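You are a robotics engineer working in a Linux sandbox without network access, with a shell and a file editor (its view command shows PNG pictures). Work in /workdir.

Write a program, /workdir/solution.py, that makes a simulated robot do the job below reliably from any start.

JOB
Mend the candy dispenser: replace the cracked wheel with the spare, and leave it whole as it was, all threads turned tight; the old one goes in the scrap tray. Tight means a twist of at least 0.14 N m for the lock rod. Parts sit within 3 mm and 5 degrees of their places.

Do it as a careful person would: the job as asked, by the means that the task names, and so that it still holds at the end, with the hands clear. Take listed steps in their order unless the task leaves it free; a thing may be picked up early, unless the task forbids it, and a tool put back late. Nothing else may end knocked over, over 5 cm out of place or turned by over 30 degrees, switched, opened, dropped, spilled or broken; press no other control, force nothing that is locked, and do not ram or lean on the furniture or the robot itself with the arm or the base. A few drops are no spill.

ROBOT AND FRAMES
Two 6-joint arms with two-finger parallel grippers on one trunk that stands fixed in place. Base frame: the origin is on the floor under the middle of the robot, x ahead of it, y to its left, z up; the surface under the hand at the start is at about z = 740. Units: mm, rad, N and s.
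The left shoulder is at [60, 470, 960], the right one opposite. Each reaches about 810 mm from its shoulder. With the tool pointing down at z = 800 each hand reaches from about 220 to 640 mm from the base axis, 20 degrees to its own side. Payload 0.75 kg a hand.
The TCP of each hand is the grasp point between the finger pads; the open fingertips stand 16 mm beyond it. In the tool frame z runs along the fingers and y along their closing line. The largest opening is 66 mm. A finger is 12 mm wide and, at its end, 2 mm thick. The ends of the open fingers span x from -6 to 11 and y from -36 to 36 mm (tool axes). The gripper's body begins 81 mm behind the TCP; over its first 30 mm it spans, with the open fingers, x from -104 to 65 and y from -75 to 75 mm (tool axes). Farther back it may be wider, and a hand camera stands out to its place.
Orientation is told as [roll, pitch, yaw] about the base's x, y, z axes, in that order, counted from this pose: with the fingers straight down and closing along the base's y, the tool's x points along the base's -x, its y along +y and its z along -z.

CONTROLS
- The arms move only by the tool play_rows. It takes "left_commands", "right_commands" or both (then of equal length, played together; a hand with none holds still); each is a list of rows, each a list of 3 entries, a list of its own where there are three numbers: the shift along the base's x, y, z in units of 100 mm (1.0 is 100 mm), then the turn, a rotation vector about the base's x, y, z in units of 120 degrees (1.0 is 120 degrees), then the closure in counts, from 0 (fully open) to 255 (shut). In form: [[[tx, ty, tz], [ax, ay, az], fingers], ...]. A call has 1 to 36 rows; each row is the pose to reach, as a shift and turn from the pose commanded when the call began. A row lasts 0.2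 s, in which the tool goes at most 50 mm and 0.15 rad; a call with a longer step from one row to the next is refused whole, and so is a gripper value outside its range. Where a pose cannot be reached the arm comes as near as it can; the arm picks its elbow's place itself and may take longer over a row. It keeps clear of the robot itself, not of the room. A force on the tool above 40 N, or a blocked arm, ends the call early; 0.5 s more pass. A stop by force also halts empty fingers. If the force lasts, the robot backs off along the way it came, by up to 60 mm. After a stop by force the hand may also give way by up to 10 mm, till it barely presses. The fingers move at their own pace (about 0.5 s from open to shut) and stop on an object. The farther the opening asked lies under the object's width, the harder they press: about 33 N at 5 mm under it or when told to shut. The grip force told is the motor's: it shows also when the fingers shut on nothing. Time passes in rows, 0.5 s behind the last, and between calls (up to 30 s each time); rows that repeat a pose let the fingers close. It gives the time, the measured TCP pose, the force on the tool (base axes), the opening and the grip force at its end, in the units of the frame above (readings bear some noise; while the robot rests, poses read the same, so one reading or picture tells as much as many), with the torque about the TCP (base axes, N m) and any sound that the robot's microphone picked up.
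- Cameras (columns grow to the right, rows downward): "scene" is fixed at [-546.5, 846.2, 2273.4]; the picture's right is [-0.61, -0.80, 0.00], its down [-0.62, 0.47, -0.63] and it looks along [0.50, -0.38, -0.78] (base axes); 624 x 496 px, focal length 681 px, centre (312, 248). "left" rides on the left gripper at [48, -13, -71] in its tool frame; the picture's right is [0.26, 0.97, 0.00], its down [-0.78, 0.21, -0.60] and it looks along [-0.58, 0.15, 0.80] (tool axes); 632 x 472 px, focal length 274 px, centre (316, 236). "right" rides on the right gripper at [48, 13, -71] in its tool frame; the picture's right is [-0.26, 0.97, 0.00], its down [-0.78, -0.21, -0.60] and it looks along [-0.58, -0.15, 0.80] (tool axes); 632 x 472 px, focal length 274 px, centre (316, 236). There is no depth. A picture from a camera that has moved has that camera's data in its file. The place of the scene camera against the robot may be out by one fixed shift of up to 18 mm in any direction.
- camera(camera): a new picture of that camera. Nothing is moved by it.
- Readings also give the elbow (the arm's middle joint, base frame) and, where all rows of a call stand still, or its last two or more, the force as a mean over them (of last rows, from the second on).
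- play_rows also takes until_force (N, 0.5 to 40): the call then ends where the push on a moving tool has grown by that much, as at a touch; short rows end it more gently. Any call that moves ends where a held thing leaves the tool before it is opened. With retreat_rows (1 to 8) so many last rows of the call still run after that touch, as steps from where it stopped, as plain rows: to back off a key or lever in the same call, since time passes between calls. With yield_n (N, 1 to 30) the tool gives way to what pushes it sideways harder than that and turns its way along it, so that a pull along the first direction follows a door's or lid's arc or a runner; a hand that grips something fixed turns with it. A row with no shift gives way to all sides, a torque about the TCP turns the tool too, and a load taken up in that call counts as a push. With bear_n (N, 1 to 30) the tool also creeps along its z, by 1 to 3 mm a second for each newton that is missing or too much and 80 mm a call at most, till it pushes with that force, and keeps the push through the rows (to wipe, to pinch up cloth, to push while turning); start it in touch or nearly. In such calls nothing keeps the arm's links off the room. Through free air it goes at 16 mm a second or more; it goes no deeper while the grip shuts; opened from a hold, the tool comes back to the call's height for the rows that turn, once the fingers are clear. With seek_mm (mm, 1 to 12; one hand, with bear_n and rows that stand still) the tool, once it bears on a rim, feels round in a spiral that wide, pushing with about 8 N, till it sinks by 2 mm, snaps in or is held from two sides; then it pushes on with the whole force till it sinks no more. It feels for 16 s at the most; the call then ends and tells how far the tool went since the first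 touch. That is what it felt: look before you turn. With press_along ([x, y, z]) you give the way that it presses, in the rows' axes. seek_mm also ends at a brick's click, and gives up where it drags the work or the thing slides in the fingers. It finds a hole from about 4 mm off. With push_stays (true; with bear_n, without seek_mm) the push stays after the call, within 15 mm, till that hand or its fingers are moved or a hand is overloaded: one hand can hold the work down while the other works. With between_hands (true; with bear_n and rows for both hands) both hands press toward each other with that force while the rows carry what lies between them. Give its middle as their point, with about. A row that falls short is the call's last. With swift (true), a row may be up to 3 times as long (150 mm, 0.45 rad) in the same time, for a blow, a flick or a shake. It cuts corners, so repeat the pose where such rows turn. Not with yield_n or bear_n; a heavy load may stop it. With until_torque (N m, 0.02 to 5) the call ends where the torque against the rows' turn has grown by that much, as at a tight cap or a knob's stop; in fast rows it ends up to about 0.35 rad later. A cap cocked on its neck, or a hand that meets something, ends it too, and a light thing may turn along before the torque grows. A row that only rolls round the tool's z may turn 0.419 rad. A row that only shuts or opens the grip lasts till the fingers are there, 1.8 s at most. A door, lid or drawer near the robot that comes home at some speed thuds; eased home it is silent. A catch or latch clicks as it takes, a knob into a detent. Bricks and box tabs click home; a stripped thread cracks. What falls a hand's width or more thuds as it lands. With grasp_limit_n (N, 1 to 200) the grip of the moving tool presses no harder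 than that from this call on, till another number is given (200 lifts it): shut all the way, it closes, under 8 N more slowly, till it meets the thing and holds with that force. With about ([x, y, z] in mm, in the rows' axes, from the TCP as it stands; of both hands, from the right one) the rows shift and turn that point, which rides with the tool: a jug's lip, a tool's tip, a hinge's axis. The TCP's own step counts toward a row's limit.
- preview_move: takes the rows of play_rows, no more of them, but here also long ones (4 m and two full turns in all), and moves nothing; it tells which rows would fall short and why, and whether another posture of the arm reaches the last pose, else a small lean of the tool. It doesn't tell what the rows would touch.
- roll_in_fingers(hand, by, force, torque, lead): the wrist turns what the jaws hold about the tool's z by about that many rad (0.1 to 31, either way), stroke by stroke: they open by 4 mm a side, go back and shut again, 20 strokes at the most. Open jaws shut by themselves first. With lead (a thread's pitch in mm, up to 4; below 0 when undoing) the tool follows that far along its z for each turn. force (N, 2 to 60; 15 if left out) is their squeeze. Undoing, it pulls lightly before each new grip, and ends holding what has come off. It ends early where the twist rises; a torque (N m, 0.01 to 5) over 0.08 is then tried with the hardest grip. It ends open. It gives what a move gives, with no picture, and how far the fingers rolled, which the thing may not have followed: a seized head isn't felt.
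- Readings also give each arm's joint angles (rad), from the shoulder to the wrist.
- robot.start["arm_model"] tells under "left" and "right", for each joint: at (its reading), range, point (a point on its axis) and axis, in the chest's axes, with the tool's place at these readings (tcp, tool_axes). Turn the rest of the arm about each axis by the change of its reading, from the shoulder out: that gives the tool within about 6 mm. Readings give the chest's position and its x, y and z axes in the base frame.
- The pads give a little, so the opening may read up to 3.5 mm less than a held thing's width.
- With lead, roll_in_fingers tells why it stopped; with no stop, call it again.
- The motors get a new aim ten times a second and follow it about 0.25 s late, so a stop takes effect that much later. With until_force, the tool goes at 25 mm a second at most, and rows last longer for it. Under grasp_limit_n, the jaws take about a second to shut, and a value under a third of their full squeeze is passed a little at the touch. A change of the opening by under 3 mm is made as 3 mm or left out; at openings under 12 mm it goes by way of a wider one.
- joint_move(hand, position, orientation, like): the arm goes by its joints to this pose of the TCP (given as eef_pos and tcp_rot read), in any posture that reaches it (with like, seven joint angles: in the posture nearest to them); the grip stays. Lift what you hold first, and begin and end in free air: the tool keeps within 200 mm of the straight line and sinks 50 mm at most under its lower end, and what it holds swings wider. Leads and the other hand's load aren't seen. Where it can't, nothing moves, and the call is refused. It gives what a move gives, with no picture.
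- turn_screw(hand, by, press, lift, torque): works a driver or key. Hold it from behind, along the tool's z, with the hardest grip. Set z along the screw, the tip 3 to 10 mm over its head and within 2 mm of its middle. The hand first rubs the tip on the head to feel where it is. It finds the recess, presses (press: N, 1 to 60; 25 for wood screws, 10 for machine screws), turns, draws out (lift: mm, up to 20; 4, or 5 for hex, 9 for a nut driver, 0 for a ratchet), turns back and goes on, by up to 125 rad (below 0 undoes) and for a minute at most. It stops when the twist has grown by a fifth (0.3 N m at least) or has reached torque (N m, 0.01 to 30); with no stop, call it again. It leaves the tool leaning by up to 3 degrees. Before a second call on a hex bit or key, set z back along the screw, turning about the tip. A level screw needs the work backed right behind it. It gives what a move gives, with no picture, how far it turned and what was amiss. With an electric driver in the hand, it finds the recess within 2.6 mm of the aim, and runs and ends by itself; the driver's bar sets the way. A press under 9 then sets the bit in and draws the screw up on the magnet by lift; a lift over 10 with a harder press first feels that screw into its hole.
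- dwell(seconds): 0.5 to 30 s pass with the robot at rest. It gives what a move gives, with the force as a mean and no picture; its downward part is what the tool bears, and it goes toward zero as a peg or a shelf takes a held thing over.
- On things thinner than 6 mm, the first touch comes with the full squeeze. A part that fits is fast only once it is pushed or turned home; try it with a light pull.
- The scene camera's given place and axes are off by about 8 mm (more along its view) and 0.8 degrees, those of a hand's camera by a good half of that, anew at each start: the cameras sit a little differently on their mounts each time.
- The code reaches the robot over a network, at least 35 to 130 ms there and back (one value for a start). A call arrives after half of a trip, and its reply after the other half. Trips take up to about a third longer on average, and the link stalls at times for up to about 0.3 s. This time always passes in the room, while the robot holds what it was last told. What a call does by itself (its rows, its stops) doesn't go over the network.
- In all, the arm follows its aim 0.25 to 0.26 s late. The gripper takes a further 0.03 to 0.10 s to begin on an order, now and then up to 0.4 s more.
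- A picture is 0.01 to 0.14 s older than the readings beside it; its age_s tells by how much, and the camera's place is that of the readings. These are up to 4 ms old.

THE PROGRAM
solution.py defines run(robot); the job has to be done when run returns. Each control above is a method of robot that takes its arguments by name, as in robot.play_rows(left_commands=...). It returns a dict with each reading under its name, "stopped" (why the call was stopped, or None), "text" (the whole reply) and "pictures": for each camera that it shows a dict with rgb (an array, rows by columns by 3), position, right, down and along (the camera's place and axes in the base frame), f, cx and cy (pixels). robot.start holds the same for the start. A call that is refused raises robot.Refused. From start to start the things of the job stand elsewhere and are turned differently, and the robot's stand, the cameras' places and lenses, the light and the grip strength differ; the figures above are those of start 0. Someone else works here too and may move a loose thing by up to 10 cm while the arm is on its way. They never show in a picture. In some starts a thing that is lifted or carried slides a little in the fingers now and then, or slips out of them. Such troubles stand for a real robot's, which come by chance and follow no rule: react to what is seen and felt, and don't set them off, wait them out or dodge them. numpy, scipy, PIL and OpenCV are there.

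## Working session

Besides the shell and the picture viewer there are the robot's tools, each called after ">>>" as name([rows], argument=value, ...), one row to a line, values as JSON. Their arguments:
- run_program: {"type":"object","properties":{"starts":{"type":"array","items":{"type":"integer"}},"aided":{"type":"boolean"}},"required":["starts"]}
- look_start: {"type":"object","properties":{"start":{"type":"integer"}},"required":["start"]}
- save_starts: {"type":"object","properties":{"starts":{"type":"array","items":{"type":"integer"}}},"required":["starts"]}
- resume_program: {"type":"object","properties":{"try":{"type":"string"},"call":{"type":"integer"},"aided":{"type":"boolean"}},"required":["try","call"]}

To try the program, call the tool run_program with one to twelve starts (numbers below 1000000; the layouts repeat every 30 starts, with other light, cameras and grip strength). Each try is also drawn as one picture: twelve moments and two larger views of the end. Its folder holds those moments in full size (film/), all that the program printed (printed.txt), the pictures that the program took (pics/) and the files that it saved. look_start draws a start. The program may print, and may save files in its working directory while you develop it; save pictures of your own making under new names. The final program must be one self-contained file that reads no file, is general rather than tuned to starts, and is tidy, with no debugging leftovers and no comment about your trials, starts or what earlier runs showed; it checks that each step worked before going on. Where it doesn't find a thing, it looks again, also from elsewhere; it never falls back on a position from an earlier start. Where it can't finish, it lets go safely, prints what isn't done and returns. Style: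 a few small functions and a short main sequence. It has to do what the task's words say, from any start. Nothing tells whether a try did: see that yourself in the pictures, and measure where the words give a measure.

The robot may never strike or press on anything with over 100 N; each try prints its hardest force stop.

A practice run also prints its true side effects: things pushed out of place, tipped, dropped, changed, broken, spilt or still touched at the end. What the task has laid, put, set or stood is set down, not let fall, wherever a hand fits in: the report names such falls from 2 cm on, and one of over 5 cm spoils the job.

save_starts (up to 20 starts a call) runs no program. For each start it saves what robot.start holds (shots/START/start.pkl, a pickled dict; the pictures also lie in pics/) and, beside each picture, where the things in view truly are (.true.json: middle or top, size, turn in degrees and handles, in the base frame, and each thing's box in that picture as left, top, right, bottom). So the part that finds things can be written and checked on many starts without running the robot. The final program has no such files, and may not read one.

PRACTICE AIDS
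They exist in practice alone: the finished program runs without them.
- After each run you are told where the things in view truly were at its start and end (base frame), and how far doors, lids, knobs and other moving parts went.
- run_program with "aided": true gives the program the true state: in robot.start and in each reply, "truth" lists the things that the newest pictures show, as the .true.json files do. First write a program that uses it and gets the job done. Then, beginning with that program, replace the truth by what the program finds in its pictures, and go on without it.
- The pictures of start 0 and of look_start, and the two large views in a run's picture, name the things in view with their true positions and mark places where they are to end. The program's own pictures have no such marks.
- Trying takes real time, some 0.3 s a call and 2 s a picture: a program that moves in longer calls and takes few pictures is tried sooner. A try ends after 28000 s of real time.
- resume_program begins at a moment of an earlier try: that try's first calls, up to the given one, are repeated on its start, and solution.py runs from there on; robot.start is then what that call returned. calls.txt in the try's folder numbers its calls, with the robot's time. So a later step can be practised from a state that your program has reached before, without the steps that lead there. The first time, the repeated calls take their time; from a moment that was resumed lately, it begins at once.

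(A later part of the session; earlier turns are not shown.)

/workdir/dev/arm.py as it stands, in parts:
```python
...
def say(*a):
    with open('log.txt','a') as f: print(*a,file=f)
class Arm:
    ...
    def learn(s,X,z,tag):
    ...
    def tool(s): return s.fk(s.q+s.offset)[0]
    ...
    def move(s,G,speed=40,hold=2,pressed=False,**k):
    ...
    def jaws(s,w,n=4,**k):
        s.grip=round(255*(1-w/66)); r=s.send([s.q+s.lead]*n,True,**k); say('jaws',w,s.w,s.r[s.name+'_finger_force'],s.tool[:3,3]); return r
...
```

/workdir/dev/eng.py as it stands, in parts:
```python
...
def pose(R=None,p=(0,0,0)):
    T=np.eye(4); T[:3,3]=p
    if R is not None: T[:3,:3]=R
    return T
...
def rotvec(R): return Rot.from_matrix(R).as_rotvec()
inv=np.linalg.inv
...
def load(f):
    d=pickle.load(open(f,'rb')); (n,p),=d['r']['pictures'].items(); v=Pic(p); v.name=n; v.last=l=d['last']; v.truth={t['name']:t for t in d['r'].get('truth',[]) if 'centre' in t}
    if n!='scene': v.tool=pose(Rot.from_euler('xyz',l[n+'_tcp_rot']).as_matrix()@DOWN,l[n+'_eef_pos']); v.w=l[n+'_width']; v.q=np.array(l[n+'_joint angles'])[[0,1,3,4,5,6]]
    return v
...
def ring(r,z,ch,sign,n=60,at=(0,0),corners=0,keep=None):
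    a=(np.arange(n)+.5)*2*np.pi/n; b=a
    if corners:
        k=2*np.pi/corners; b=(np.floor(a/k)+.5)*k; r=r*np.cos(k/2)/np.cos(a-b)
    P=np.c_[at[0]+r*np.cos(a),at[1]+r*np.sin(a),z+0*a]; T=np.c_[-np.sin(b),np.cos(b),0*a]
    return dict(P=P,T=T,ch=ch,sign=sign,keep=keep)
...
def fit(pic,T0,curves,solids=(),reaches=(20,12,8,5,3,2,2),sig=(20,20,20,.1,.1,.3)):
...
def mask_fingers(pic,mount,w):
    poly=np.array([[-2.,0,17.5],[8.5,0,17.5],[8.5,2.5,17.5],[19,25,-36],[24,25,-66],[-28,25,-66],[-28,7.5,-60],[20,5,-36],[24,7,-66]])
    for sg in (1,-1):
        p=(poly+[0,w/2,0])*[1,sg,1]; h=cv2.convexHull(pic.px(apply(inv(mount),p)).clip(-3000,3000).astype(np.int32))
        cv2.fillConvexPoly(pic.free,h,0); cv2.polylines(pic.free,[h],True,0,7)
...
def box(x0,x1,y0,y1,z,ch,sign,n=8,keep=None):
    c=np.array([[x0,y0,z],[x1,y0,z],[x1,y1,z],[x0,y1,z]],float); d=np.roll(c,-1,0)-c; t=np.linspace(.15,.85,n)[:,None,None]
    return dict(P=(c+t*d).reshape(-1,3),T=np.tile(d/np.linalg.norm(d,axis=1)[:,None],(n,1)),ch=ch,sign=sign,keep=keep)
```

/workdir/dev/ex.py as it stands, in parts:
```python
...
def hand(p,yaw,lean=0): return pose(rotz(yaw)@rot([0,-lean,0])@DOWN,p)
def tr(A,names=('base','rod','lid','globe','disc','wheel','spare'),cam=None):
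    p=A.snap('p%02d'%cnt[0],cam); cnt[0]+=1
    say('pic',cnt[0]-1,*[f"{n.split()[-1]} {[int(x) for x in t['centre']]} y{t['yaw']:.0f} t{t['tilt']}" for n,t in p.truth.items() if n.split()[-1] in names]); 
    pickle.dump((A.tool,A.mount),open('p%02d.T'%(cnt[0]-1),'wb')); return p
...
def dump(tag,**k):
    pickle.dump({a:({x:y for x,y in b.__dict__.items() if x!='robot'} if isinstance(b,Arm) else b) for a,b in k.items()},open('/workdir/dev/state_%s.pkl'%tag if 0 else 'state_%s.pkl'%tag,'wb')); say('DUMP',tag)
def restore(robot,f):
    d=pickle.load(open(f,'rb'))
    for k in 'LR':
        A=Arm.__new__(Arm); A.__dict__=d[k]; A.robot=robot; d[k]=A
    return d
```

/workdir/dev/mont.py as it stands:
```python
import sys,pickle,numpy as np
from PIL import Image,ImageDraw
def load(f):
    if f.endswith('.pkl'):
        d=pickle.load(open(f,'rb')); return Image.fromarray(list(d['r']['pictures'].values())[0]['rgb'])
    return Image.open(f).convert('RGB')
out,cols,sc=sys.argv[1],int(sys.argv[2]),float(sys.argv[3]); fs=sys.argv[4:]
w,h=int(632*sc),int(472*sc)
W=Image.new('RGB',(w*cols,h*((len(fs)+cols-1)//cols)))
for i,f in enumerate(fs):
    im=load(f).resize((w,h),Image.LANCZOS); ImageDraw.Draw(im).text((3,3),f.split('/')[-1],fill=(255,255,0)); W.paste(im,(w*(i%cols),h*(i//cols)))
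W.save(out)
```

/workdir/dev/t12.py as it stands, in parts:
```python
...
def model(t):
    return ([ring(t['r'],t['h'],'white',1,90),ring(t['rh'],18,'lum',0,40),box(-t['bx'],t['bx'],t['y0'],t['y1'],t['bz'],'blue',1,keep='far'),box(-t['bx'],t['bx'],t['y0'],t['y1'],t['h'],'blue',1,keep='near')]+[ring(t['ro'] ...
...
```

View /workdir/dev/m.png

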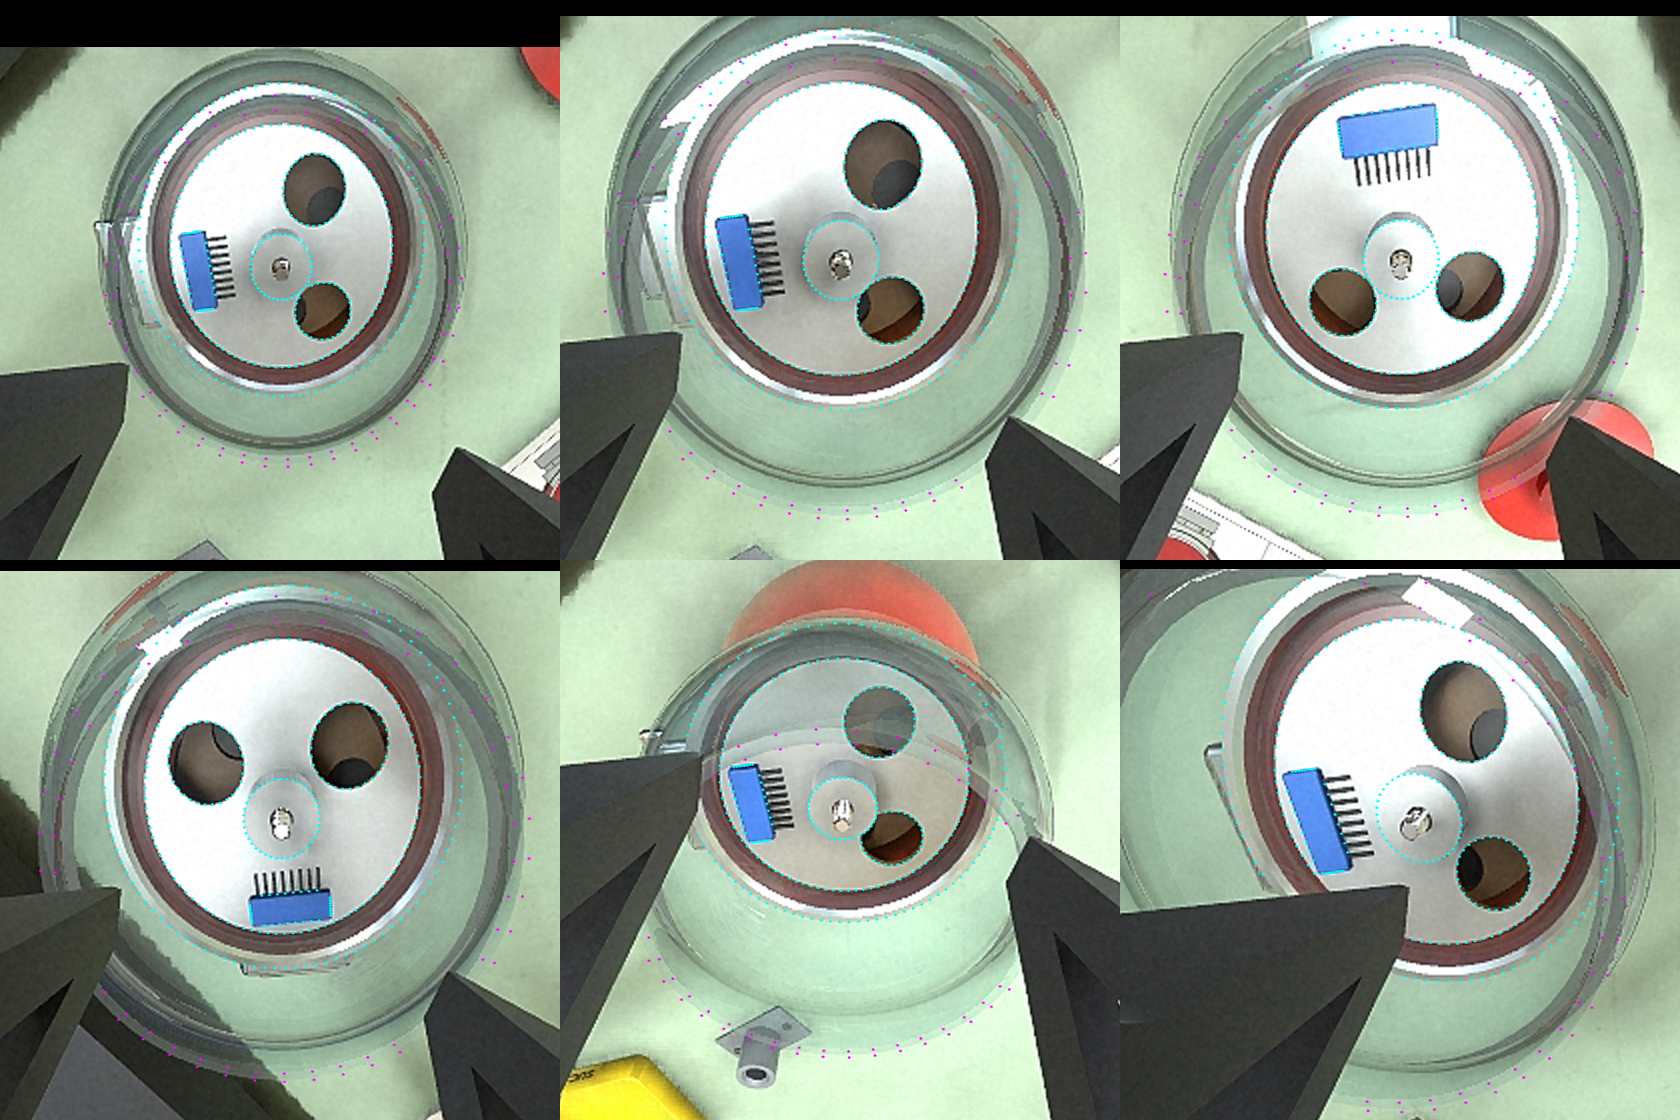

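```bash
cd /workdir && cat >> dev/ex.py <<'E'
DISC=([ring(46,2.94,'white',1,90),ring(12,18,'lum',0,40),box(-14.64,14.64,-39.73,-29.85,7.6,'blue',1,keep='far'),box(-14.64,14.64,-39.73,-29.85,2.94,'blue',1,keep='near')]+[ring(12.2,2.94,'white',-1,30,at=28*np.array([np.cos(a),np.sin(a)])) for a in np.radians([34.4,180-34.4])],[(12,3,18)])
def see(A,W,model,tag,first=False,z=740):
    p=tr(A,()); mask_fingers(p,A.mount,A.w); T=inv(A.tool@A.mount)@W
    if first: T,_=fit(p,T,model[0][:2],model[1],(35,25,15,8),sig=(20,20,20,.01,.01,.01))
    T,info=fit(p,T,*model,(12,8,5,3,2,2)); W=A.learn(A.mount@T,z,tag); say('see',tag,W[:3,3],np.degrees(rotvec(W[:3,:3])),round(info['share'],2)); return W
E
cat > solution.py <<'E'
import sys; sys.path.insert(0,'/workdir/dev')
from ex import *
def run(robot):
    d=restore(robot,'/workdir/runs/018_start0/state_d.pkl'); L,R,W,y=d['L'],d['R'],d['W'],d['y']
    N=('base','disc','globe')
    D=W@pose(None,[0,0,94])
    def at(z): 
        G=hand([D[0,3],D[1,3],z],y); G[:3,3]+=G[:3,1]*50.3; return G
    L.jaws(26); L.move(at(970)); D=see(L,D,DISC,'disc',z=834)
    L.move(at(945),speed=10); D=see(L,D,DISC,'disc',z=834)
    L.move(at(921),speed=8); tr(L,N); tr(R,N)
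    dump('a',L=L,R=R,W=W,y=y,D=D)
    L.jaws(0); tr(L,N); tr(R,N)
    for z in (930,945,990):
        L.move(at(z),speed=8); tr(L,N); tr(R,N)
    dump('b',L=L,R=R,W=W,y=y,D=D)
    L.move(hand([310,560,990],y+1.1)); tr(L,N)
    for z in (860,835,827,824):
        L.move(hand([310,560,z],y+1.1),speed=30 if z>850 else 6); tr(L,N[2:])
    L.jaws(26); tr(L,N[2:])
    for z in (860,900):
        L.move(hand([310,560,z],y+1.1),speed=15); tr(L,N[2:])
    L.jaws(66)
    L.move(hand([320,520,980],y+1.1)); tr(L,N[2:]); tr(L,N,'scene')
    dump('c',L=L,R=R,W=W,y=y,D=D)
E
```

```text
(no output)
```

>>> resume_program(try="018_start0", call=137, aided=true)

```text
start 0: the program ran to its end; ended at 250 s after 40 calls; force stops 0; side effects: none; picture: runs/019_start0/film.png
truly, at the start (base frame, mm): candy dispenser base middle [297.0, 203.0, 802.0], turned -29.0 degrees; spare middle [267.0, -77.0, 751.0], turned 164.0 degrees; brush disc middle [302.0, 212.0, 843.0], turned -29.0 degrees; candy dispenser globe middle [302.0, 212.0, 876.0], turned -29.0 degrees; candy dispenser lid middle [302.0, 212.0, 926.0], turned -29.0 degrees; lock rod middle [302.0, 212.0, 908.0], turned -29.0 degrees; cracked wheel middle [302.0, 212.0, 821.0], turned -29.0 degrees; scrap tray top [462.0, -177.0, 744.0], turned -106.0 degrees; leaflet middle [561.0, 453.0, 873.0], turned -74.0 degrees; scrap tray middle [462.0, -177.0, 753.0], turned -106.0 degrees
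truly, at the end (base frame, mm): candy dispenser base middle [297.0, 203.0, 802.0], turned -29.0 degrees; spare middle [267.0, -77.0, 751.0], turned 164.0 degrees; brush disc middle [302.0, 212.0, 843.0], turned -28.0 degrees; candy dispenser globe middle [401.0, 463.0, 782.0], turned -62.0 degrees; candy dispenser lid middle [309.0, 401.0, 754.0], turned -29.0 degrees; lock rod middle [310.0, 401.0, 790.0], turned 150.0 degrees; leaflet middle [562.0, 453.0, 873.0], turned -74.0 degrees; scrap tray middle [462.0, -177.0, 753.0], turned -106.0 degrees
```

```bash
cd /workdir && cut -c1-150 runs/019*/log.txt ; tail -1 runs/019*/calls.txt; python dev/mont.py dev/m.png 3 .85 runs/019*/p{04,10,11,18,19,20}.pkl
```

```text
jaws 26 25.5 0.0 [322.31 240.69 949.31]
left move [332.92 240.71 970.  ] miss [ 0.77 -1.06  0.92  0.05 -0.16  0.27] qerr [ 2.2  2.2 -5.9 -2.6  2.2  7.7] f [-1.2  0.  -7.6] w 25.5 [14.4  6.3]
pic 0
learn [ 0.79 -0.    0.  ] [-0.   -0.02 -0.08  0.44  3.02 -0.57]
see disc [292.1  212.48 833.55] [  0.09  -0.13 -31.12] 0.93
left move [332.35 242.65 945.  ] miss [-0.08  0.14  1.51 -0.22 -0.25  0.42] qerr [-0.8 -5.3  1.3  1.2 -0.9  0.4] f [ 1.  -1.6  5.5] w 25.5 [14.4  6.3]
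pic 1
learn [ 0.5  -0.    0.    0.23  0.27] [-0.   -0.06 -0.06  0.51  3.07 -0.55]
see disc [291.42 212.15 833.69] [  0.05  -0.1  -31.07] 0.91
left move [331.67 242.31 921.  ] miss [-0.87  0.73 -0.07 -0.23 -0.21  0.51] qerr [ 0.2 -3.3  4.5 -0.5 -1.3  1.1] f [ 2.5 -0.1  6.7] w 25.5 [14.4  6.3]
pic 2 base [297, 203, 802] y-29 t0 disc [302, 212, 843] y-29 t0 globe [302, 212, 876] y-29 t0
pic 3 base [297, 203, 802] y-29 t0 disc [302, 212, 843] y-29 t0 globe [302, 212, 876] y-29 t0
DUMP a
jaws 0 3.2 33.3 [330.71 242.64 920.62]
pic 4 base [297, 203, 802] y-29 t0 disc [302, 212, 843] y-28 t0 globe [302, 214, 876] y-31 t0
pic 5 base [297, 203, 802] y-29 t0 disc [302, 212, 843] y-28 t0 globe [302, 214, 876] y-31 t0
left move [331.67 242.31 930.  ] miss [-0.19 -1.36 -1.13 -0.15 -0.02  0.72] qerr [ 2.2  2.6  0.8  2.1 -5.3 13.8] f [  1.4  -2.3 -10.3] w 3.0 [15.   6.
pic 6 base [297, 203, 802] y-29 t0 disc [302, 212, 843] y-28 t0 globe [301, 213, 884] y-33 t1
pic 7 base [297, 203, 802] y-29 t0 disc [302, 212, 843] y-28 t0 globe [301, 213, 884] y-33 t1
left move [331.67 242.31 945.  ] miss [ 0.45  1.9  -0.45  0.36  0.11 -0.56] qerr [ -2.9   1.2   0.1  -3.8   4.2 -11.3] f [-0.3  0.3 -8.3] w 2.9 [15.  
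pic 8 base [297, 203, 802] y-29 t0 disc [302, 212, 843] y-28 t0 globe [301, 219, 900] y-36 t0
pic 9 base [297, 203, 802] y-29 t0 disc [302, 212, 843] y-28 t0 globe [301, 219, 900] y-36 t0
STOPPED stopped in row 10 (left hand): the held thing left the tool; the commanded pose is now the measured one
left move [331.67 242.31 990.  ] miss [-0.55  0.54  0.72  0.28 -0.07 -0.62] qerr [ 0.4 -5.1  3.7 -1.1 -2.  -0.4] f [ 0.2 -0.2 -0.2] w 0.0 [15.   6.3]
pic 10 base [297, 203, 802] y-29 t0 disc [302, 212, 843] y-28 t0 globe [400, 463, 783] y-55 t179
pic 11 base [297, 203, 802] y-29 t0 disc [302, 212, 843] y-28 t0 globe [401, 463, 782] y-60 t180
DUMP b
left move [310. 560. 990.] miss [-1.99 -1.55 -7.26 -0.21  1.33 -0.05] qerr [ 6.2 14.1 12.3 -4.4 -3.3  6.4] f [-8.4 -3.7 -1.7] w 0.0 [15.   6.3]
pic 12 base [297, 203, 802] y-29 t0 disc [302, 212, 843] y-28 t0 globe [401, 463, 782] y-62 t180
left move [310. 560. 860.] miss [-1.04  1.25  2.03  0.08 -0.06  0.27] qerr [-5.  -7.9  0.3 -1.3  6.1  0.5] f [ 1.9 -0.2  5.8] w 0.0 [15.   6.3]
pic 13 globe [401, 463, 782] y-62 t180
left move [310. 560. 835.] miss [-0.38 -0.52  0.31  0.14 -0.04  0.31] qerr [ 2.2 -2.3  1.6 -1.8  0.8  4.3] f [0.6 1.9 6.4] w 0.0 [15.   6.3]
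pic 14 globe [401, 463, 782] y-62 t180
left move [310. 560. 827.] miss [-0.27 -0.59 -0.78  0.02  0.06  0.31] qerr [ 0.6  2.4  0.7  2.4 -0.8 -1.2] f [1.5 0.2 5.9] w 0.0 [15.   6.3]
pic 15 globe [401, 463, 782] y-62 t180
left move [310. 560. 824.] miss [ 0.21 -0.34  0.2   0.16 -0.03  0.32] qerr [ 2.9 -1.6  1.2 -3.  -1.9  5.4] f [ 1.8 -0.8  6.4] w 0.0 [15.   6.3]
pic 16 globe [401, 463, 782] y-62 t180
jaws 26 26.0 0.0 [310.21 559.66 824.2 ]
pic 17 globe [401, 463, 782] y-62 t180
left move [310. 560. 860.] miss [-0.07  0.21  0.47  0.05  0.17  0.16] qerr [-1.3  1.  -3.4  0.9  6.2 -4.9] f [-0.1 -0.8 -9.1] w 26.0 [15.   6.3]
pic 18 globe [401, 463, 782] y-62 t180
left move [310. 560. 900.] miss [ 1.63  0.89 -0.22  0.02  0.04  0.09] qerr [-2.1  5.  -4.5  1.6 -2.5 -4. ] f [ 2.5  0.6 -7.2] w 26.0 [15.   6.3]
pic 19 globe [401, 463, 782] y-62 t180
jaws 66 65.9 0.0 [312.06 560.03 900.67]
left move [320. 520. 980.] miss [-0.01 -0.34 -0.81 -0.25 -0.2   0.22] qerr [ 2.   0.5  2.4 -1.1 -3.   4.9] f [ 0.4  1.3 -8. ] w 65.9 [15.   6.3]
pic 20 globe [401, 463, 782] y-62 t180
pic 21 base [297, 203, 802] y-29 t0 disc [302, 212, 843] y-28 t0 globe [401, 463, 782] y-62 t180
DUMP c
177 249.7 s camera
```

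View /workdir/dev/m.png

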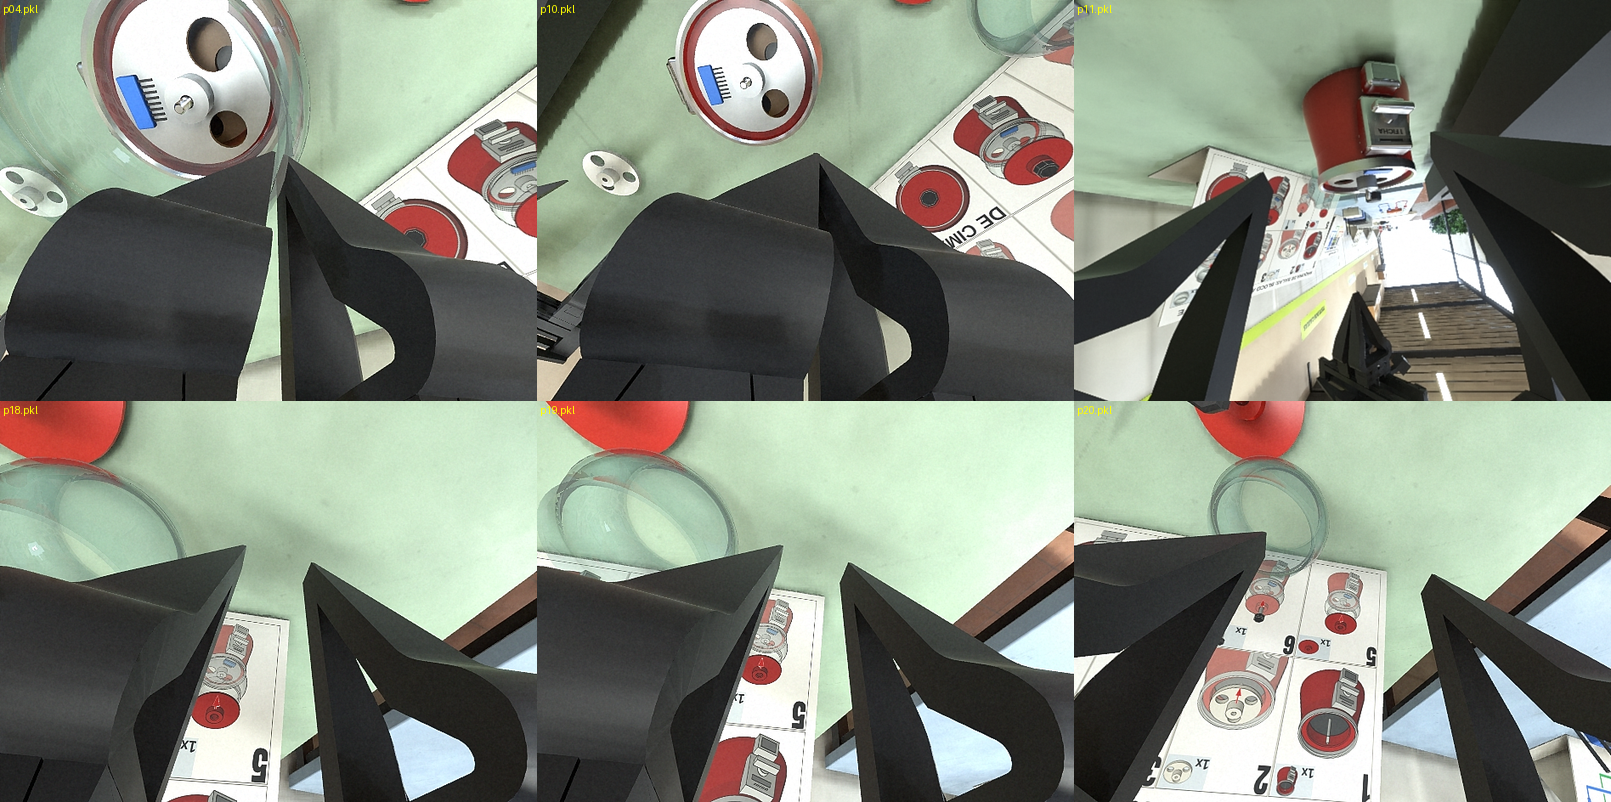

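```bash
cd /workdir && sed -n 138,148p runs/019*/calls.txt; cat > solution.py <<'E'
import sys; sys.path.insert(0,'/workdir/dev')
from ex import *
def run(robot):
    d=restore(robot,'/workdir/runs/019_start0/state_a.pkl'); L,R,W,y,D=d['L'],d['R'],d['W'],d['y'],d['D']
    N=('globe',)
    def at(z,x): 
        G=hand([D[0,3],D[1,3],z],y); G[:3,3]+=G[:3,1]*50.3-G[:3,0]*x; return G
    for z,x,F in ((921,3,200),(921,3,12),(917,3,200),(926,3,200)):
        say('VARIANT',z,x,F)
        L.move(at(z+10,x),speed=8); L.move(at(z,x),speed=8); tr(L,N)
        L.jaws(0,6,grasp_limit_n=F); tr(L,N)
        L.move(at(z+6,x),speed=8); tr(L,N)
        for i in range(3):
            r=robot.dwell(seconds=3); say(r['left_width'],r['stopped']); tr(L,N)
        L.move(at(z,x),speed=8); L.jaws(26); tr(L,N)
E
```

```text
138 209.8 s play_rows
139 211.5 s play_rows
140 211.6 s camera
141 213.9 s play_rows
142 213.9 s camera
143 216.4 s play_rows
144 216.5 s camera
145 216.6 s camera
146 218.2 s play_rows
147 218.3 s camera
148 218.4 s camera
```

>>> resume_program(try="019_start0", call=145, aided=true)

```text
start 0: the program ran to its end; ended at 308 s after 64 calls; force stops 0; side effects: none; picture: runs/020_start0/film.png
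truly, at the start (base frame, mm): candy dispenser base middle [297.0, 203.0, 802.0], turned -29.0 degrees; spare middle [267.0, -77.0, 751.0], turned 164.0 degrees; brush disc middle [302.0, 212.0, 843.0], turned -29.0 degrees; candy dispenser globe middle [302.0, 212.0, 876.0], turned -29.0 degrees; candy dispenser lid middle [302.0, 212.0, 926.0], turned -29.0 degrees; lock rod middle [302.0, 212.0, 908.0], turned -29.0 degrees; cracked wheel middle [302.0, 212.0, 821.0], turned -29.0 degrees; scrap tray top [462.0, -177.0, 744.0], turned -106.0 degrees; leaflet middle [561.0, 453.0, 873.0], turned -74.0 degrees; scrap tray middle [462.0, -177.0, 753.0], turned -106.0 degrees
truly, at the end (base frame, mm): candy dispenser base middle [297.0, 203.0, 802.0], turned -29.0 degrees; spare middle [267.0, -77.0, 751.0], turned 164.0 degrees; brush disc middle [302.0, 211.0, 843.0], turned -26.0 degrees; candy dispenser globe middle [303.0, 212.0, 876.0], turned -34.0 degrees; candy dispenser lid middle [309.0, 401.0, 754.0], turned -29.0 degrees; lock rod middle [310.0, 401.0, 790.0], turned 150.0 degrees; cracked wheel middle [302.0, 212.0, 821.0], turned -29.0 degrees; scrap tray middle [462.0, -177.0, 753.0], turned -106.0 degrees; leaflet middle [561.0, 453.0, 873.0], turned -74.0 degrees
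```

```bash
cd /workdir && sed 's/qerr.*\] f/f/' runs/020*/log.txt | cut -c1-130; grep -i -B1 -A1 'thud\|heard' runs/019*/log.txt | head; python - <<'E'
import pickle
print(pickle.load(open('runs/019_start0/p10.pkl','rb'))['last']['text'][:400]); print(pickle.load(open('runs/019_start0/p10.pkl','rb'))['last'].keys())
E
```

```text
VARIANT 921 3 200
left move [333.47 239.91 931.  ] miss [-0.28  0.25 -1.27  0.18  0.11  0.43] f [ 0.   0.8 -8.4] w 25.5 [15.8  5.9]
left move [333.47 239.91 921.  ] miss [-0.06 -0.05  0.57 -0.05 -0.07  0.44] f [ 0.7 -1.7  5.7] w 25.5 [16.8  5.5]
pic 0 globe [302, 212, 876] y-29 t0
jaws 0 3.2 33.2 [333.33 239.68 920.88]
pic 1 globe [303, 212, 876] y-28 t1
left move [333.47 239.91 927.  ] miss [ 0.12  0.15 -0.17  0.18  0.11  0.43] f [ 0.  -0.2 -7.9] w 3.2 [17.5  5.2]
pic 2 globe [304, 213, 882] y-28 t0
3.2 None
pic 3 globe [304, 213, 882] y-28 t0
3.2 None
pic 4 globe [304, 213, 882] y-28 t0
3.2 None
pic 5 globe [304, 213, 882] y-28 t0
left move [333.47 239.91 921.  ] miss [ 0.95 -0.14 -0.22  0.07 -0.13  0.45] f [ 0.4 -0.1  6.7] w 3.2 [17.4  5.1]
jaws 26 26.2 0.0 [334.22 240.06 918.93]
pic 6 globe [304, 212, 876] y-28 t0
VARIANT 921 3 12
left move [333.47 239.91 931.  ] miss [-0.42  0.51  1.05  0.07  0.33  0.41] f [ 0.   0.5 -7.5] w 26.2 [16.7  5.1]
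left move [333.47 239.91 921.  ] miss [ 0.63 -1.07 -1.5  -0.15  0.15  0.43] f [ 2.7 -0.8  6.6] w 26.2 [16.   4.9]
pic 7 globe [304, 212, 876] y-28 t0
jaws 0 5.3 13.2 [333.92 240.37 917.89]
pic 8 globe [303, 212, 877] y-29 t2
left move [333.47 239.91 927.  ] miss [-0.54  0.91 -0.25  0.62  0.    0.28] f [-0.3  0.8 -8.4] w 5.5 [16.4  4.7]
pic 9 globe [301, 213, 886] y-29 t2
5.5 None
pic 10 globe [301, 213, 886] y-29 t2
5.3 None
pic 11 globe [301, 213, 886] y-29 t2
5.3 None
pic 12 globe [301, 213, 886] y-30 t2
left move [333.47 239.91 921.  ] miss [ 0.78 -1.08  1.01  0.42 -0.13 -0.23] f [ 1.1 -1.6  4.7] w 5.3 [16.4  4.7]
jaws 26 25.5 0.0 [333.86 238.84 921.21]
pic 13 globe [302, 210, 876] y-30 t0
VARIANT 917 3 200
left move [333.47 239.91 927.  ] miss [-1.26  0.58  0.7   0.13 -0.04 -0.25] f [ 0.5 -0.6 -8. ] w 25.5 [14.9  4.7]
left move [333.47 239.91 917.  ] miss [ 1.26 -1.14 -0.78  0.17  0.11  0.16] f [ 0.6 -2.6  5.5] w 25.5 [13.   5.6]
pic 14 globe [302, 210, 876] y-30 t0
jaws 0 6.1 32.8 [336.74 240.87 915.7 ]
pic 15 globe [304, 212, 879] y-30 t4
left move [333.47 239.91 923.  ] miss [-1.3   2.24 -2.59  1.04  0.11 -0.23] f [ 0.9  0.5 -8.7] w 4.8 [13.8  5.6]
pic 16 globe [297, 212, 891] y-31 t12
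4.8 None
pic 17 globe [297, 212, 891] y-31 t12
4.8 None
pic 18 globe [297, 212, 891] y-31 t12
4.8 None
pic 19 globe [297, 212, 891] y-31 t12
left move [333.47 239.91 917.  ] miss [ 0.48 -0.91  1.98 -0.27 -0.53  0.29] f [ 1.6 -2.6  4.1] w 4.8 [13.8  5.5]
jaws 26 25.6 0.0 [333.82 238.75 919.01]
pic 20 globe [300, 207, 884] y-31 t6
VARIANT 926 3 200
left move [333.47 239.91 936.  ] miss [-0.05  0.25 -0.48 -0.75 -0.03  0.12] f [-2.3 -0.1 -7.3] w 25.6 [13.8  5.5]
left move [333.47 239.91 926.  ] miss [ 0.51  0.03  2.94 -0.25 -0.19  0.15] f [ 1.9 -1.   5.9] w 25.6 [15.3  5.8]
pic 21 globe [300, 207, 884] y-31 t6
jaws 0 3.0 33.3 [334.18 240.14 927.78]
pic 22 globe [303, 213, 878] y-34 t2
left move [333.47 239.91 932.  ] miss [-1.37  0.28 -2.71  0.5   0.35  0.26] f [ 0.1  0.7 -9.1] w 3.0 [15.3  5.9]
pic 23 globe [301, 214, 880] y-34 t1
3.0 None
pic 24 globe [301, 214, 880] y-33 t1
3.0 None
pic 25 globe [301, 214, 880] y-33 t1
3.0 None
pic 26 globe [301, 214, 880] y-33 t1
left move [333.47 239.91 926.  ] miss [ 0.34 -0.52  0.47  0.48  0.19  0.27] f [-1.5  1.   2.2] w 3.0 [15.4  5.9]
jaws 26 26.0 0.0 [333.82 239.4  926.47]
pic 27 globe [303, 212, 876] y-34 t0
clock: 225.9
left_eef_pos: [340.2, 237.4, 990.3]
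left_tcp_rot: [0.024, -0.045, -0.932]
left_ft_force: [0.2, -0.2, -0.2]
left_wrist_torque: [-0.09, 0.0, 0.01]
left_width: 0.0
left_finger_force: 25.3
left_joint angles: [0.7, 0.01, 0.0, 1.794, -0.014, 1.288, -0.229]
left_elbow: [108.0, 430.1, 1259.0]
right_eef_pos: [298.7, 17.3, 894.7]
right_tcp_rot: [0.005, -0.787, 1.45]
right_ft_force: [1.5, 2.5, 0
dict_keys(['stopped', 'text', 'clock', 'left_eef_pos', 'left_tcp_rot', 'left_ft_force', 'left_wrist_torque', 'left_width', 'left_finger_force', 'left_joint angles', 'left_elbow', 'right_eef_pos', 'right_tcp_rot', 'right_ft_force', 'right_wrist_torque', 'right_width', 'right_finger_force', 'right_joint angles', 'right_elbow', "left joints allow a turn about the tool's z of", 'chest position', 'chest axes', 'stopped in row 10 (left hand)', 'truth'])
```

```bash
cd /workdir && cat > solution.py <<'E'
import sys; sys.path.insert(0,'/workdir/dev')
from ex import *
def run(robot):
    d=restore(robot,'/workdir/runs/019_start0/state_a.pkl'); L,R,W,y,D=d['L'],d['R'],d['W'],d['y'],d['D']
    N=('globe',)
    def at(z,x=3): 
        G=hand([D[0,3],D[1,3],z],y); G[:3,3]+=G[:3,1]*50.3-G[:3,0]*x; return G
    L.move(at(933),speed=8); L.move(at(923),speed=8)
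    L.jaws(0); tr(L,N)
    for z in (930,945,960,975,990):
        L.move(at(z),speed=8); tr(L,N); tr(R,N)
    dump('b',L=L,R=R,W=W,y=y,D=D)
    L.move(hand([300,600,990],y+1.1)); tr(L,N)
    for z in (860,839,831,828):
        L.move(hand([300,600,z],y+1.1),speed=30 if z>850 else 6); tr(L,N)
    L.jaws(26); tr(L,N)
    for z in (860,900):
        L.move(hand([300,600,z],y+1.1),speed=15); tr(L,N)
    L.jaws(66)
    L.move(hand([290,550,940],y+1.1)); tr(L,N); tr(L,N,'scene')
    L.move(hand([290,550,880],y+1.1)); tr(L,N)
    L.move(hand([310,560,860],y+.1)); tr(L,N)
    L.move(hand([310,560,980],y+.1)); tr(L,N)
    dump('c',L=L,R=R,W=W,y=y,D=D)
E
```

```text
(no output)
```

>>> resume_program(try="019_start0", call=145, aided=true)

```text
start 0: the program ran to its end; ended at 265 s after 45 calls; force stops 0; side effects: none; picture: runs/021_start0/film.png
truly, at the start (base frame, mm): candy dispenser base middle [297.0, 203.0, 802.0], turned -29.0 degrees; spare middle [267.0, -77.0, 751.0], turned 164.0 degrees; brush disc middle [302.0, 212.0, 843.0], turned -29.0 degrees; candy dispenser globe middle [302.0, 212.0, 876.0], turned -29.0 degrees; candy dispenser lid middle [302.0, 212.0, 926.0], turned -29.0 degrees; lock rod middle [302.0, 212.0, 908.0], turned -29.0 degrees; cracked wheel middle [302.0, 212.0, 821.0], turned -29.0 degrees; scrap tray top [462.0, -177.0, 744.0], turned -106.0 degrees; leaflet middle [561.0, 453.0, 873.0], turned -74.0 degrees; scrap tray middle [462.0, -177.0, 753.0], turned -106.0 degrees
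truly, at the end (base frame, mm): candy dispenser base middle [297.0, 203.0, 802.0], turned -29.0 degrees; spare middle [267.0, -77.0, 751.0], turned 164.0 degrees; brush disc middle [302.0, 212.0, 843.0], turned -29.0 degrees; candy dispenser globe middle [317.0, 552.0, 782.0], turned 35.0 degrees; candy dispenser lid middle [309.0, 401.0, 754.0], turned -29.0 degrees; lock rod middle [310.0, 401.0, 790.0], turned 150.0 degrees; scrap tray middle [462.0, -177.0, 753.0], turned -106.0 degrees; leaflet middle [561.0, 453.0, 873.0], turned -74.0 degrees
```

```bash
cd /workdir && sed 's/qerr.*\] f/f/' runs/021*/log.txt | cut -c1-130;tail -1 runs/021*/calls.txt
```

```text
left move [333.47 239.91 933.  ] miss [ 0.01 -0.06 -0.31 -0.01 -0.03  0.43] f [-0.6  1.1 -8.1] w 25.5 [14.4  5.8]
left move [333.47 239.91 923.  ] miss [ 0.04 -0.25 -0.15 -0.14 -0.14  0.44] f [ 2.1 -0.6  4.6] w 25.5 [14.6  5.6]
jaws 0 3.2 33.2 [333.51 239.67 922.45]
pic 0 globe [304, 212, 876] y-28 t0
left move [333.47 239.91 930.  ] miss [-0.77  0.96 -1.42  0.07 -0.12  0.44] f [ 0.6  1.  -9.7] w 3.2 [14.6  6.3]
pic 1 globe [303, 213, 882] y-28 t0
pic 2 globe [303, 213, 882] y-28 t0
left move [333.47 239.91 945.  ] miss [ 0.68 -0.25 -0.51  0.06 -0.12  0.41] f [ 0.1  1.2 -9.8] w 3.2 [14.6  6.3]
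pic 3 globe [304, 212, 898] y-28 t0
pic 4 globe [304, 212, 898] y-28 t0
left move [333.47 239.91 960.  ] miss [-0.57  0.74  0.31  0.15 -0.04  0.5 ] f [ 0.7  0.7 -8.8] w 3.2 [14.6  6.3]
pic 5 globe [303, 213, 913] y-28 t0
pic 6 globe [303, 213, 913] y-28 t0
left move [333.47 239.91 975.  ] miss [ 0.08  0.33  0.29  0.05 -0.11  0.48] f [ 0.2  0.4 -9.6] w 3.2 [14.6  6.3]
pic 7 globe [304, 212, 928] y-28 t0
pic 8 globe [304, 212, 928] y-28 t0
left move [333.47 239.91 990.  ] miss [ 0.26 -0.75 -0.68  0.13 -0.03  0.34] f [ 0.6  0.2 -8.5] w 3.2 [14.6  6.3]
pic 9 globe [304, 212, 942] y-28 t0
pic 10 globe [304, 212, 942] y-28 t0
DUMP b
left move [300. 600. 990.] miss [-0.1  -0.64  2.46  0.17 -0.24  0.07] f [-7.4 -6.3 -4.2] w 3.2 [14.6  6.3]
pic 11 globe [317, 552, 945] y35 t0
left move [300. 600. 860.] miss [ 0.63  0.47 -0.2   0.17 -0.26  0.17] f [1.7 0.9 5.5] w 3.2 [14.6  6.3]
pic 12 globe [318, 552, 813] y35 t0
left move [300. 600. 839.] miss [ 0.61  0.59  0.69  0.19 -0.19  0.2 ] f [0.4 0.2 4.6] w 3.2 [14.6  6.3]
pic 13 globe [318, 552, 793] y35 t0
left move [300. 600. 831.] miss [ 0.4   0.54 -0.03  0.21 -0.24  0.32] f [2.5 1.  4.4] w 3.2 [14.6  6.3]
pic 14 globe [318, 553, 784] y35 t0
left move [300. 600. 828.] miss [ 0.07 -0.1   0.64  0.36 -0.32  0.33] f [1.2 2.7 6.1] w 3.2 [14.6  6.3]
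pic 15 globe [317, 552, 782] y35 t0
jaws 26 26.2 0.1 [299.29 599.77 828.07]
pic 16 globe [317, 552, 782] y35 t0
left move [300. 600. 860.] miss [-0.64 -0.66 -0.7   0.   -0.35  0.28] f [-0.9  0.1 -9.8] w 26.2 [14.6  6.3]
pic 17 globe [317, 552, 782] y35 t0
left move [300. 600. 900.] miss [-0.41  0.73 -0.77  0.05 -0.31  0.1 ] f [-0.6  0.5 -7.6] w 26.2 [14.6  6.3]
pic 18 globe [317, 552, 782] y35 t0
jaws 66 65.9 0.1 [299.68 600.33 899.71]
left move [290. 550. 940.] miss [ 1.03 -0.45  1.92  0.21 -0.8  -0.14] f [ 3.4  1.8 -6.3] w 65.9 [14.6  6.3]
pic 19 globe [317, 552, 782] y35 t0
pic 20 globe [317, 552, 782] y35 t0
left move [290. 550. 880.] miss [-0.42 -0.4  -0.84 -0.05  0.16  0.24] f [ 1.  -0.5  6.2] w 65.9 [14.   6.1]
pic 21 globe [317, 552, 782] y35 t0
left move [310. 560. 860.] miss [-1.14  0.54 -0.03 -0.13  0.09  0.32] f [-8.8 -4.1  1.7] w 65.9 [14.   6.1]
pic 22 globe [317, 552, 782] y35 t0
left move [310. 560. 980.] miss [ 0.66 -0.61 -1.31 -0.41  0.29 -0.34] f [-0.4  1.2 -7.4] w 65.9 [14.   6.1]
pic 23 globe [317, 552, 782] y35 t0
DUMP c
190 264.5 s camera
```

```bash
cd /workdir && python dev/mont.py dev/m.png 3 .85 runs/021*/p{09,11,18,19,21,22}.pkl
```

```text
(no output)
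```

View /workdir/dev/m.png

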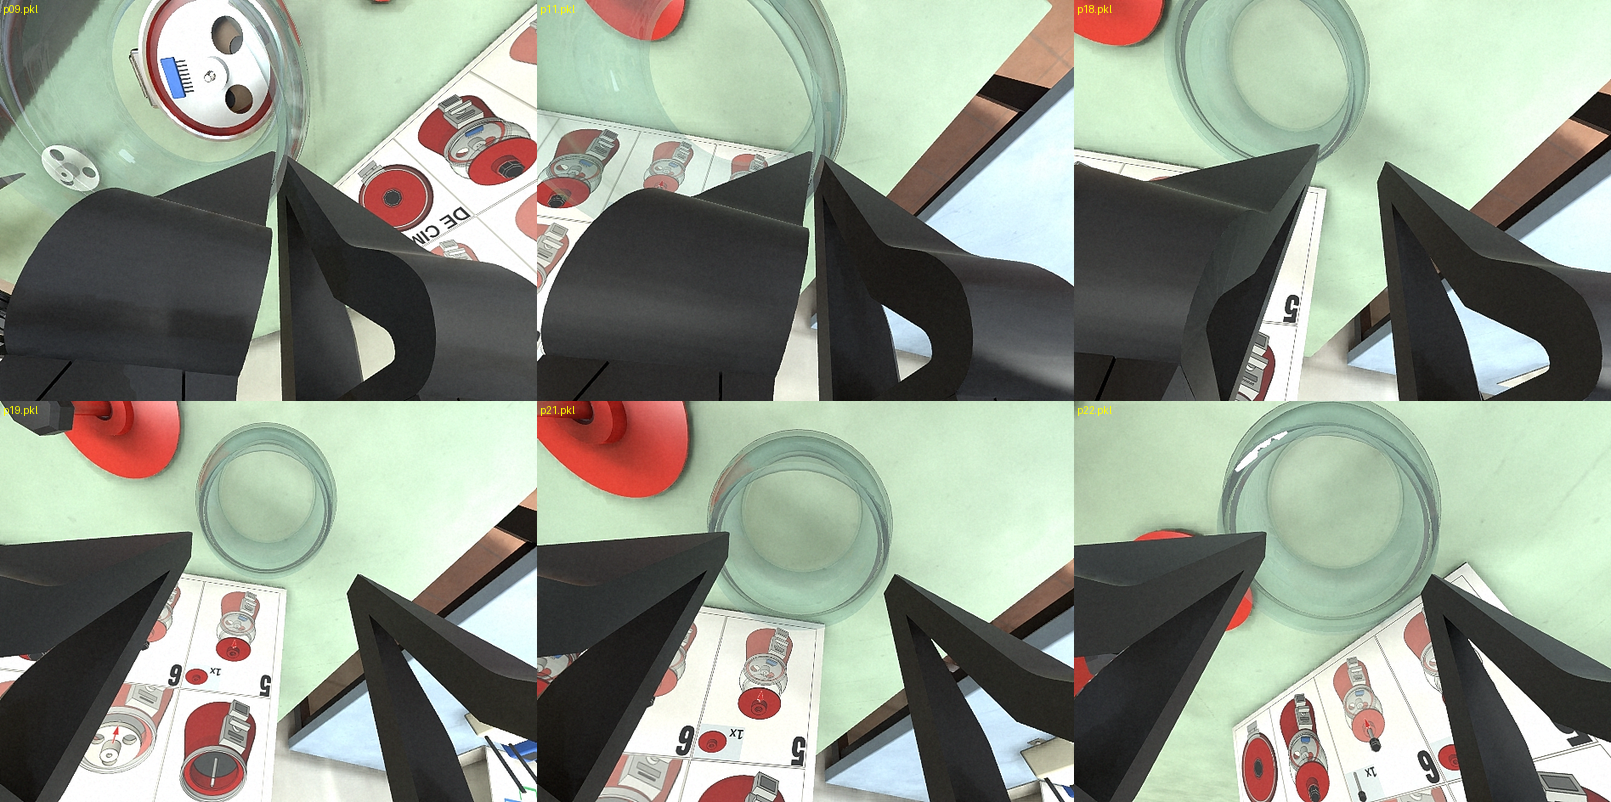

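```bash
cd /workdir
cat > solution.py <<'E'
import sys; sys.path.insert(0,'/workdir/dev')
from ex import *
def run(robot):
    d=restore(robot,'/workdir/runs/021_start0/state_c.pkl'); L,R,W,y,D=d['L'],d['R'],d['W'],d['y'],d['D']
    N=('base','disc','wheel')
    def at(z,x=3): 
        G=hand([D[0,3],D[1,3],z],y); G[:3,3]+=-G[:3,0]*x; return G
    L.move(at(980)); L.jaws(40); 
    for z in (930,900,880):
        L.move(at(z),speed=15); D=see(L,D,DISC,'disc',z=834)
    L.move(at(857),speed=8); tr(L,N)
    L.jaws(0); tr(L,N)
    for z in (866,880,905,940):
        L.move(at(z),speed=8); tr(L,N)
    L.move(hand([400,90,940],y)); tr(L,N)
    for z in (790,770,762.5):
        L.move(hand([400,90,z],y),speed=30 if z>780 else 6); tr(L,N)
    L.jaws(40)
    for z in (800,850,940):
        L.move(hand([400,90,z],y),speed=15); tr(L,N)
    for z in (940,900,880):
        L.move(at(z),speed=15); tr(L,N)
    dump('a',L=L,R=R,W=W,y=y,D=D)
    L.move(at(837),speed=8); tr(L,N)
    L.jaws(0); tr(L,N)
    for z in (846,860,880,905,940):
        L.move(at(z),speed=8); tr(L,N)
    L.move(hand([280,50,940],y)); tr(L,N)
    for z in (790,775,766.5):
        L.move(hand([280,50,z],y),speed=30 if z>780 else 6); tr(L,N)
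    L.jaws(40)
    for z in (800,850,940):
        L.move(hand([280,50,z],y),speed=15); tr(L,N)
    for z in (940,900):
        L.move(at(z),speed=15); tr(L,N)
    dump('c',L=L,R=R,W=W,y=y,D=D)
E
sed -i "s/    L.move(at(980)); L.jaws(40); /    R.jump(hand([330,-330,1050],0)); L.move(at(980)); L.jaws(40)/" solution.py
```

```text
(no output)
```

>>> resume_program(try="021_start0", call=190, aided=true)

```text
start 0: the program ran to its end; ended at 361 s after 75 calls; force stops 0; side effects: none; picture: runs/022_start0/film.png
truly, at the start (base frame, mm): candy dispenser base middle [297.0, 203.0, 802.0], turned -29.0 degrees; spare middle [267.0, -77.0, 751.0], turned 164.0 degrees; brush disc middle [302.0, 212.0, 843.0], turned -29.0 degrees; candy dispenser globe middle [302.0, 212.0, 876.0], turned -29.0 degrees; candy dispenser lid middle [302.0, 212.0, 926.0], turned -29.0 degrees; lock rod middle [302.0, 212.0, 908.0], turned -29.0 degrees; cracked wheel middle [302.0, 212.0, 821.0], turned -29.0 degrees; scrap tray top [462.0, -177.0, 744.0], turned -106.0 degrees; leaflet middle [561.0, 453.0, 873.0], turned -74.0 degrees; scrap tray middle [462.0, -177.0, 753.0], turned -106.0 degrees
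truly, at the end (base frame, mm): candy dispenser base middle [297.0, 203.0, 802.0], turned -29.0 degrees; spare middle [267.0, -77.0, 751.0], turned 164.0 degrees; brush disc middle [370.0, 118.0, 749.0], turned -21.0 degrees; candy dispenser globe middle [318.0, 552.0, 782.0], turned 37.0 degrees; candy dispenser lid middle [309.0, 401.0, 754.0], turned -29.0 degrees; lock rod middle [310.0, 401.0, 790.0], turned 150.0 degrees; cracked wheel middle [292.0, 51.0, 751.0], turned -29.0 degrees; scrap tray top [462.0, -177.0, 744.0], turned -106.0 degrees; leaflet middle [561.0, 453.0, 873.0], turned -74.0 degrees; scrap tray middle [462.0, -177.0, 753.0], turned -106.0 degrees
```

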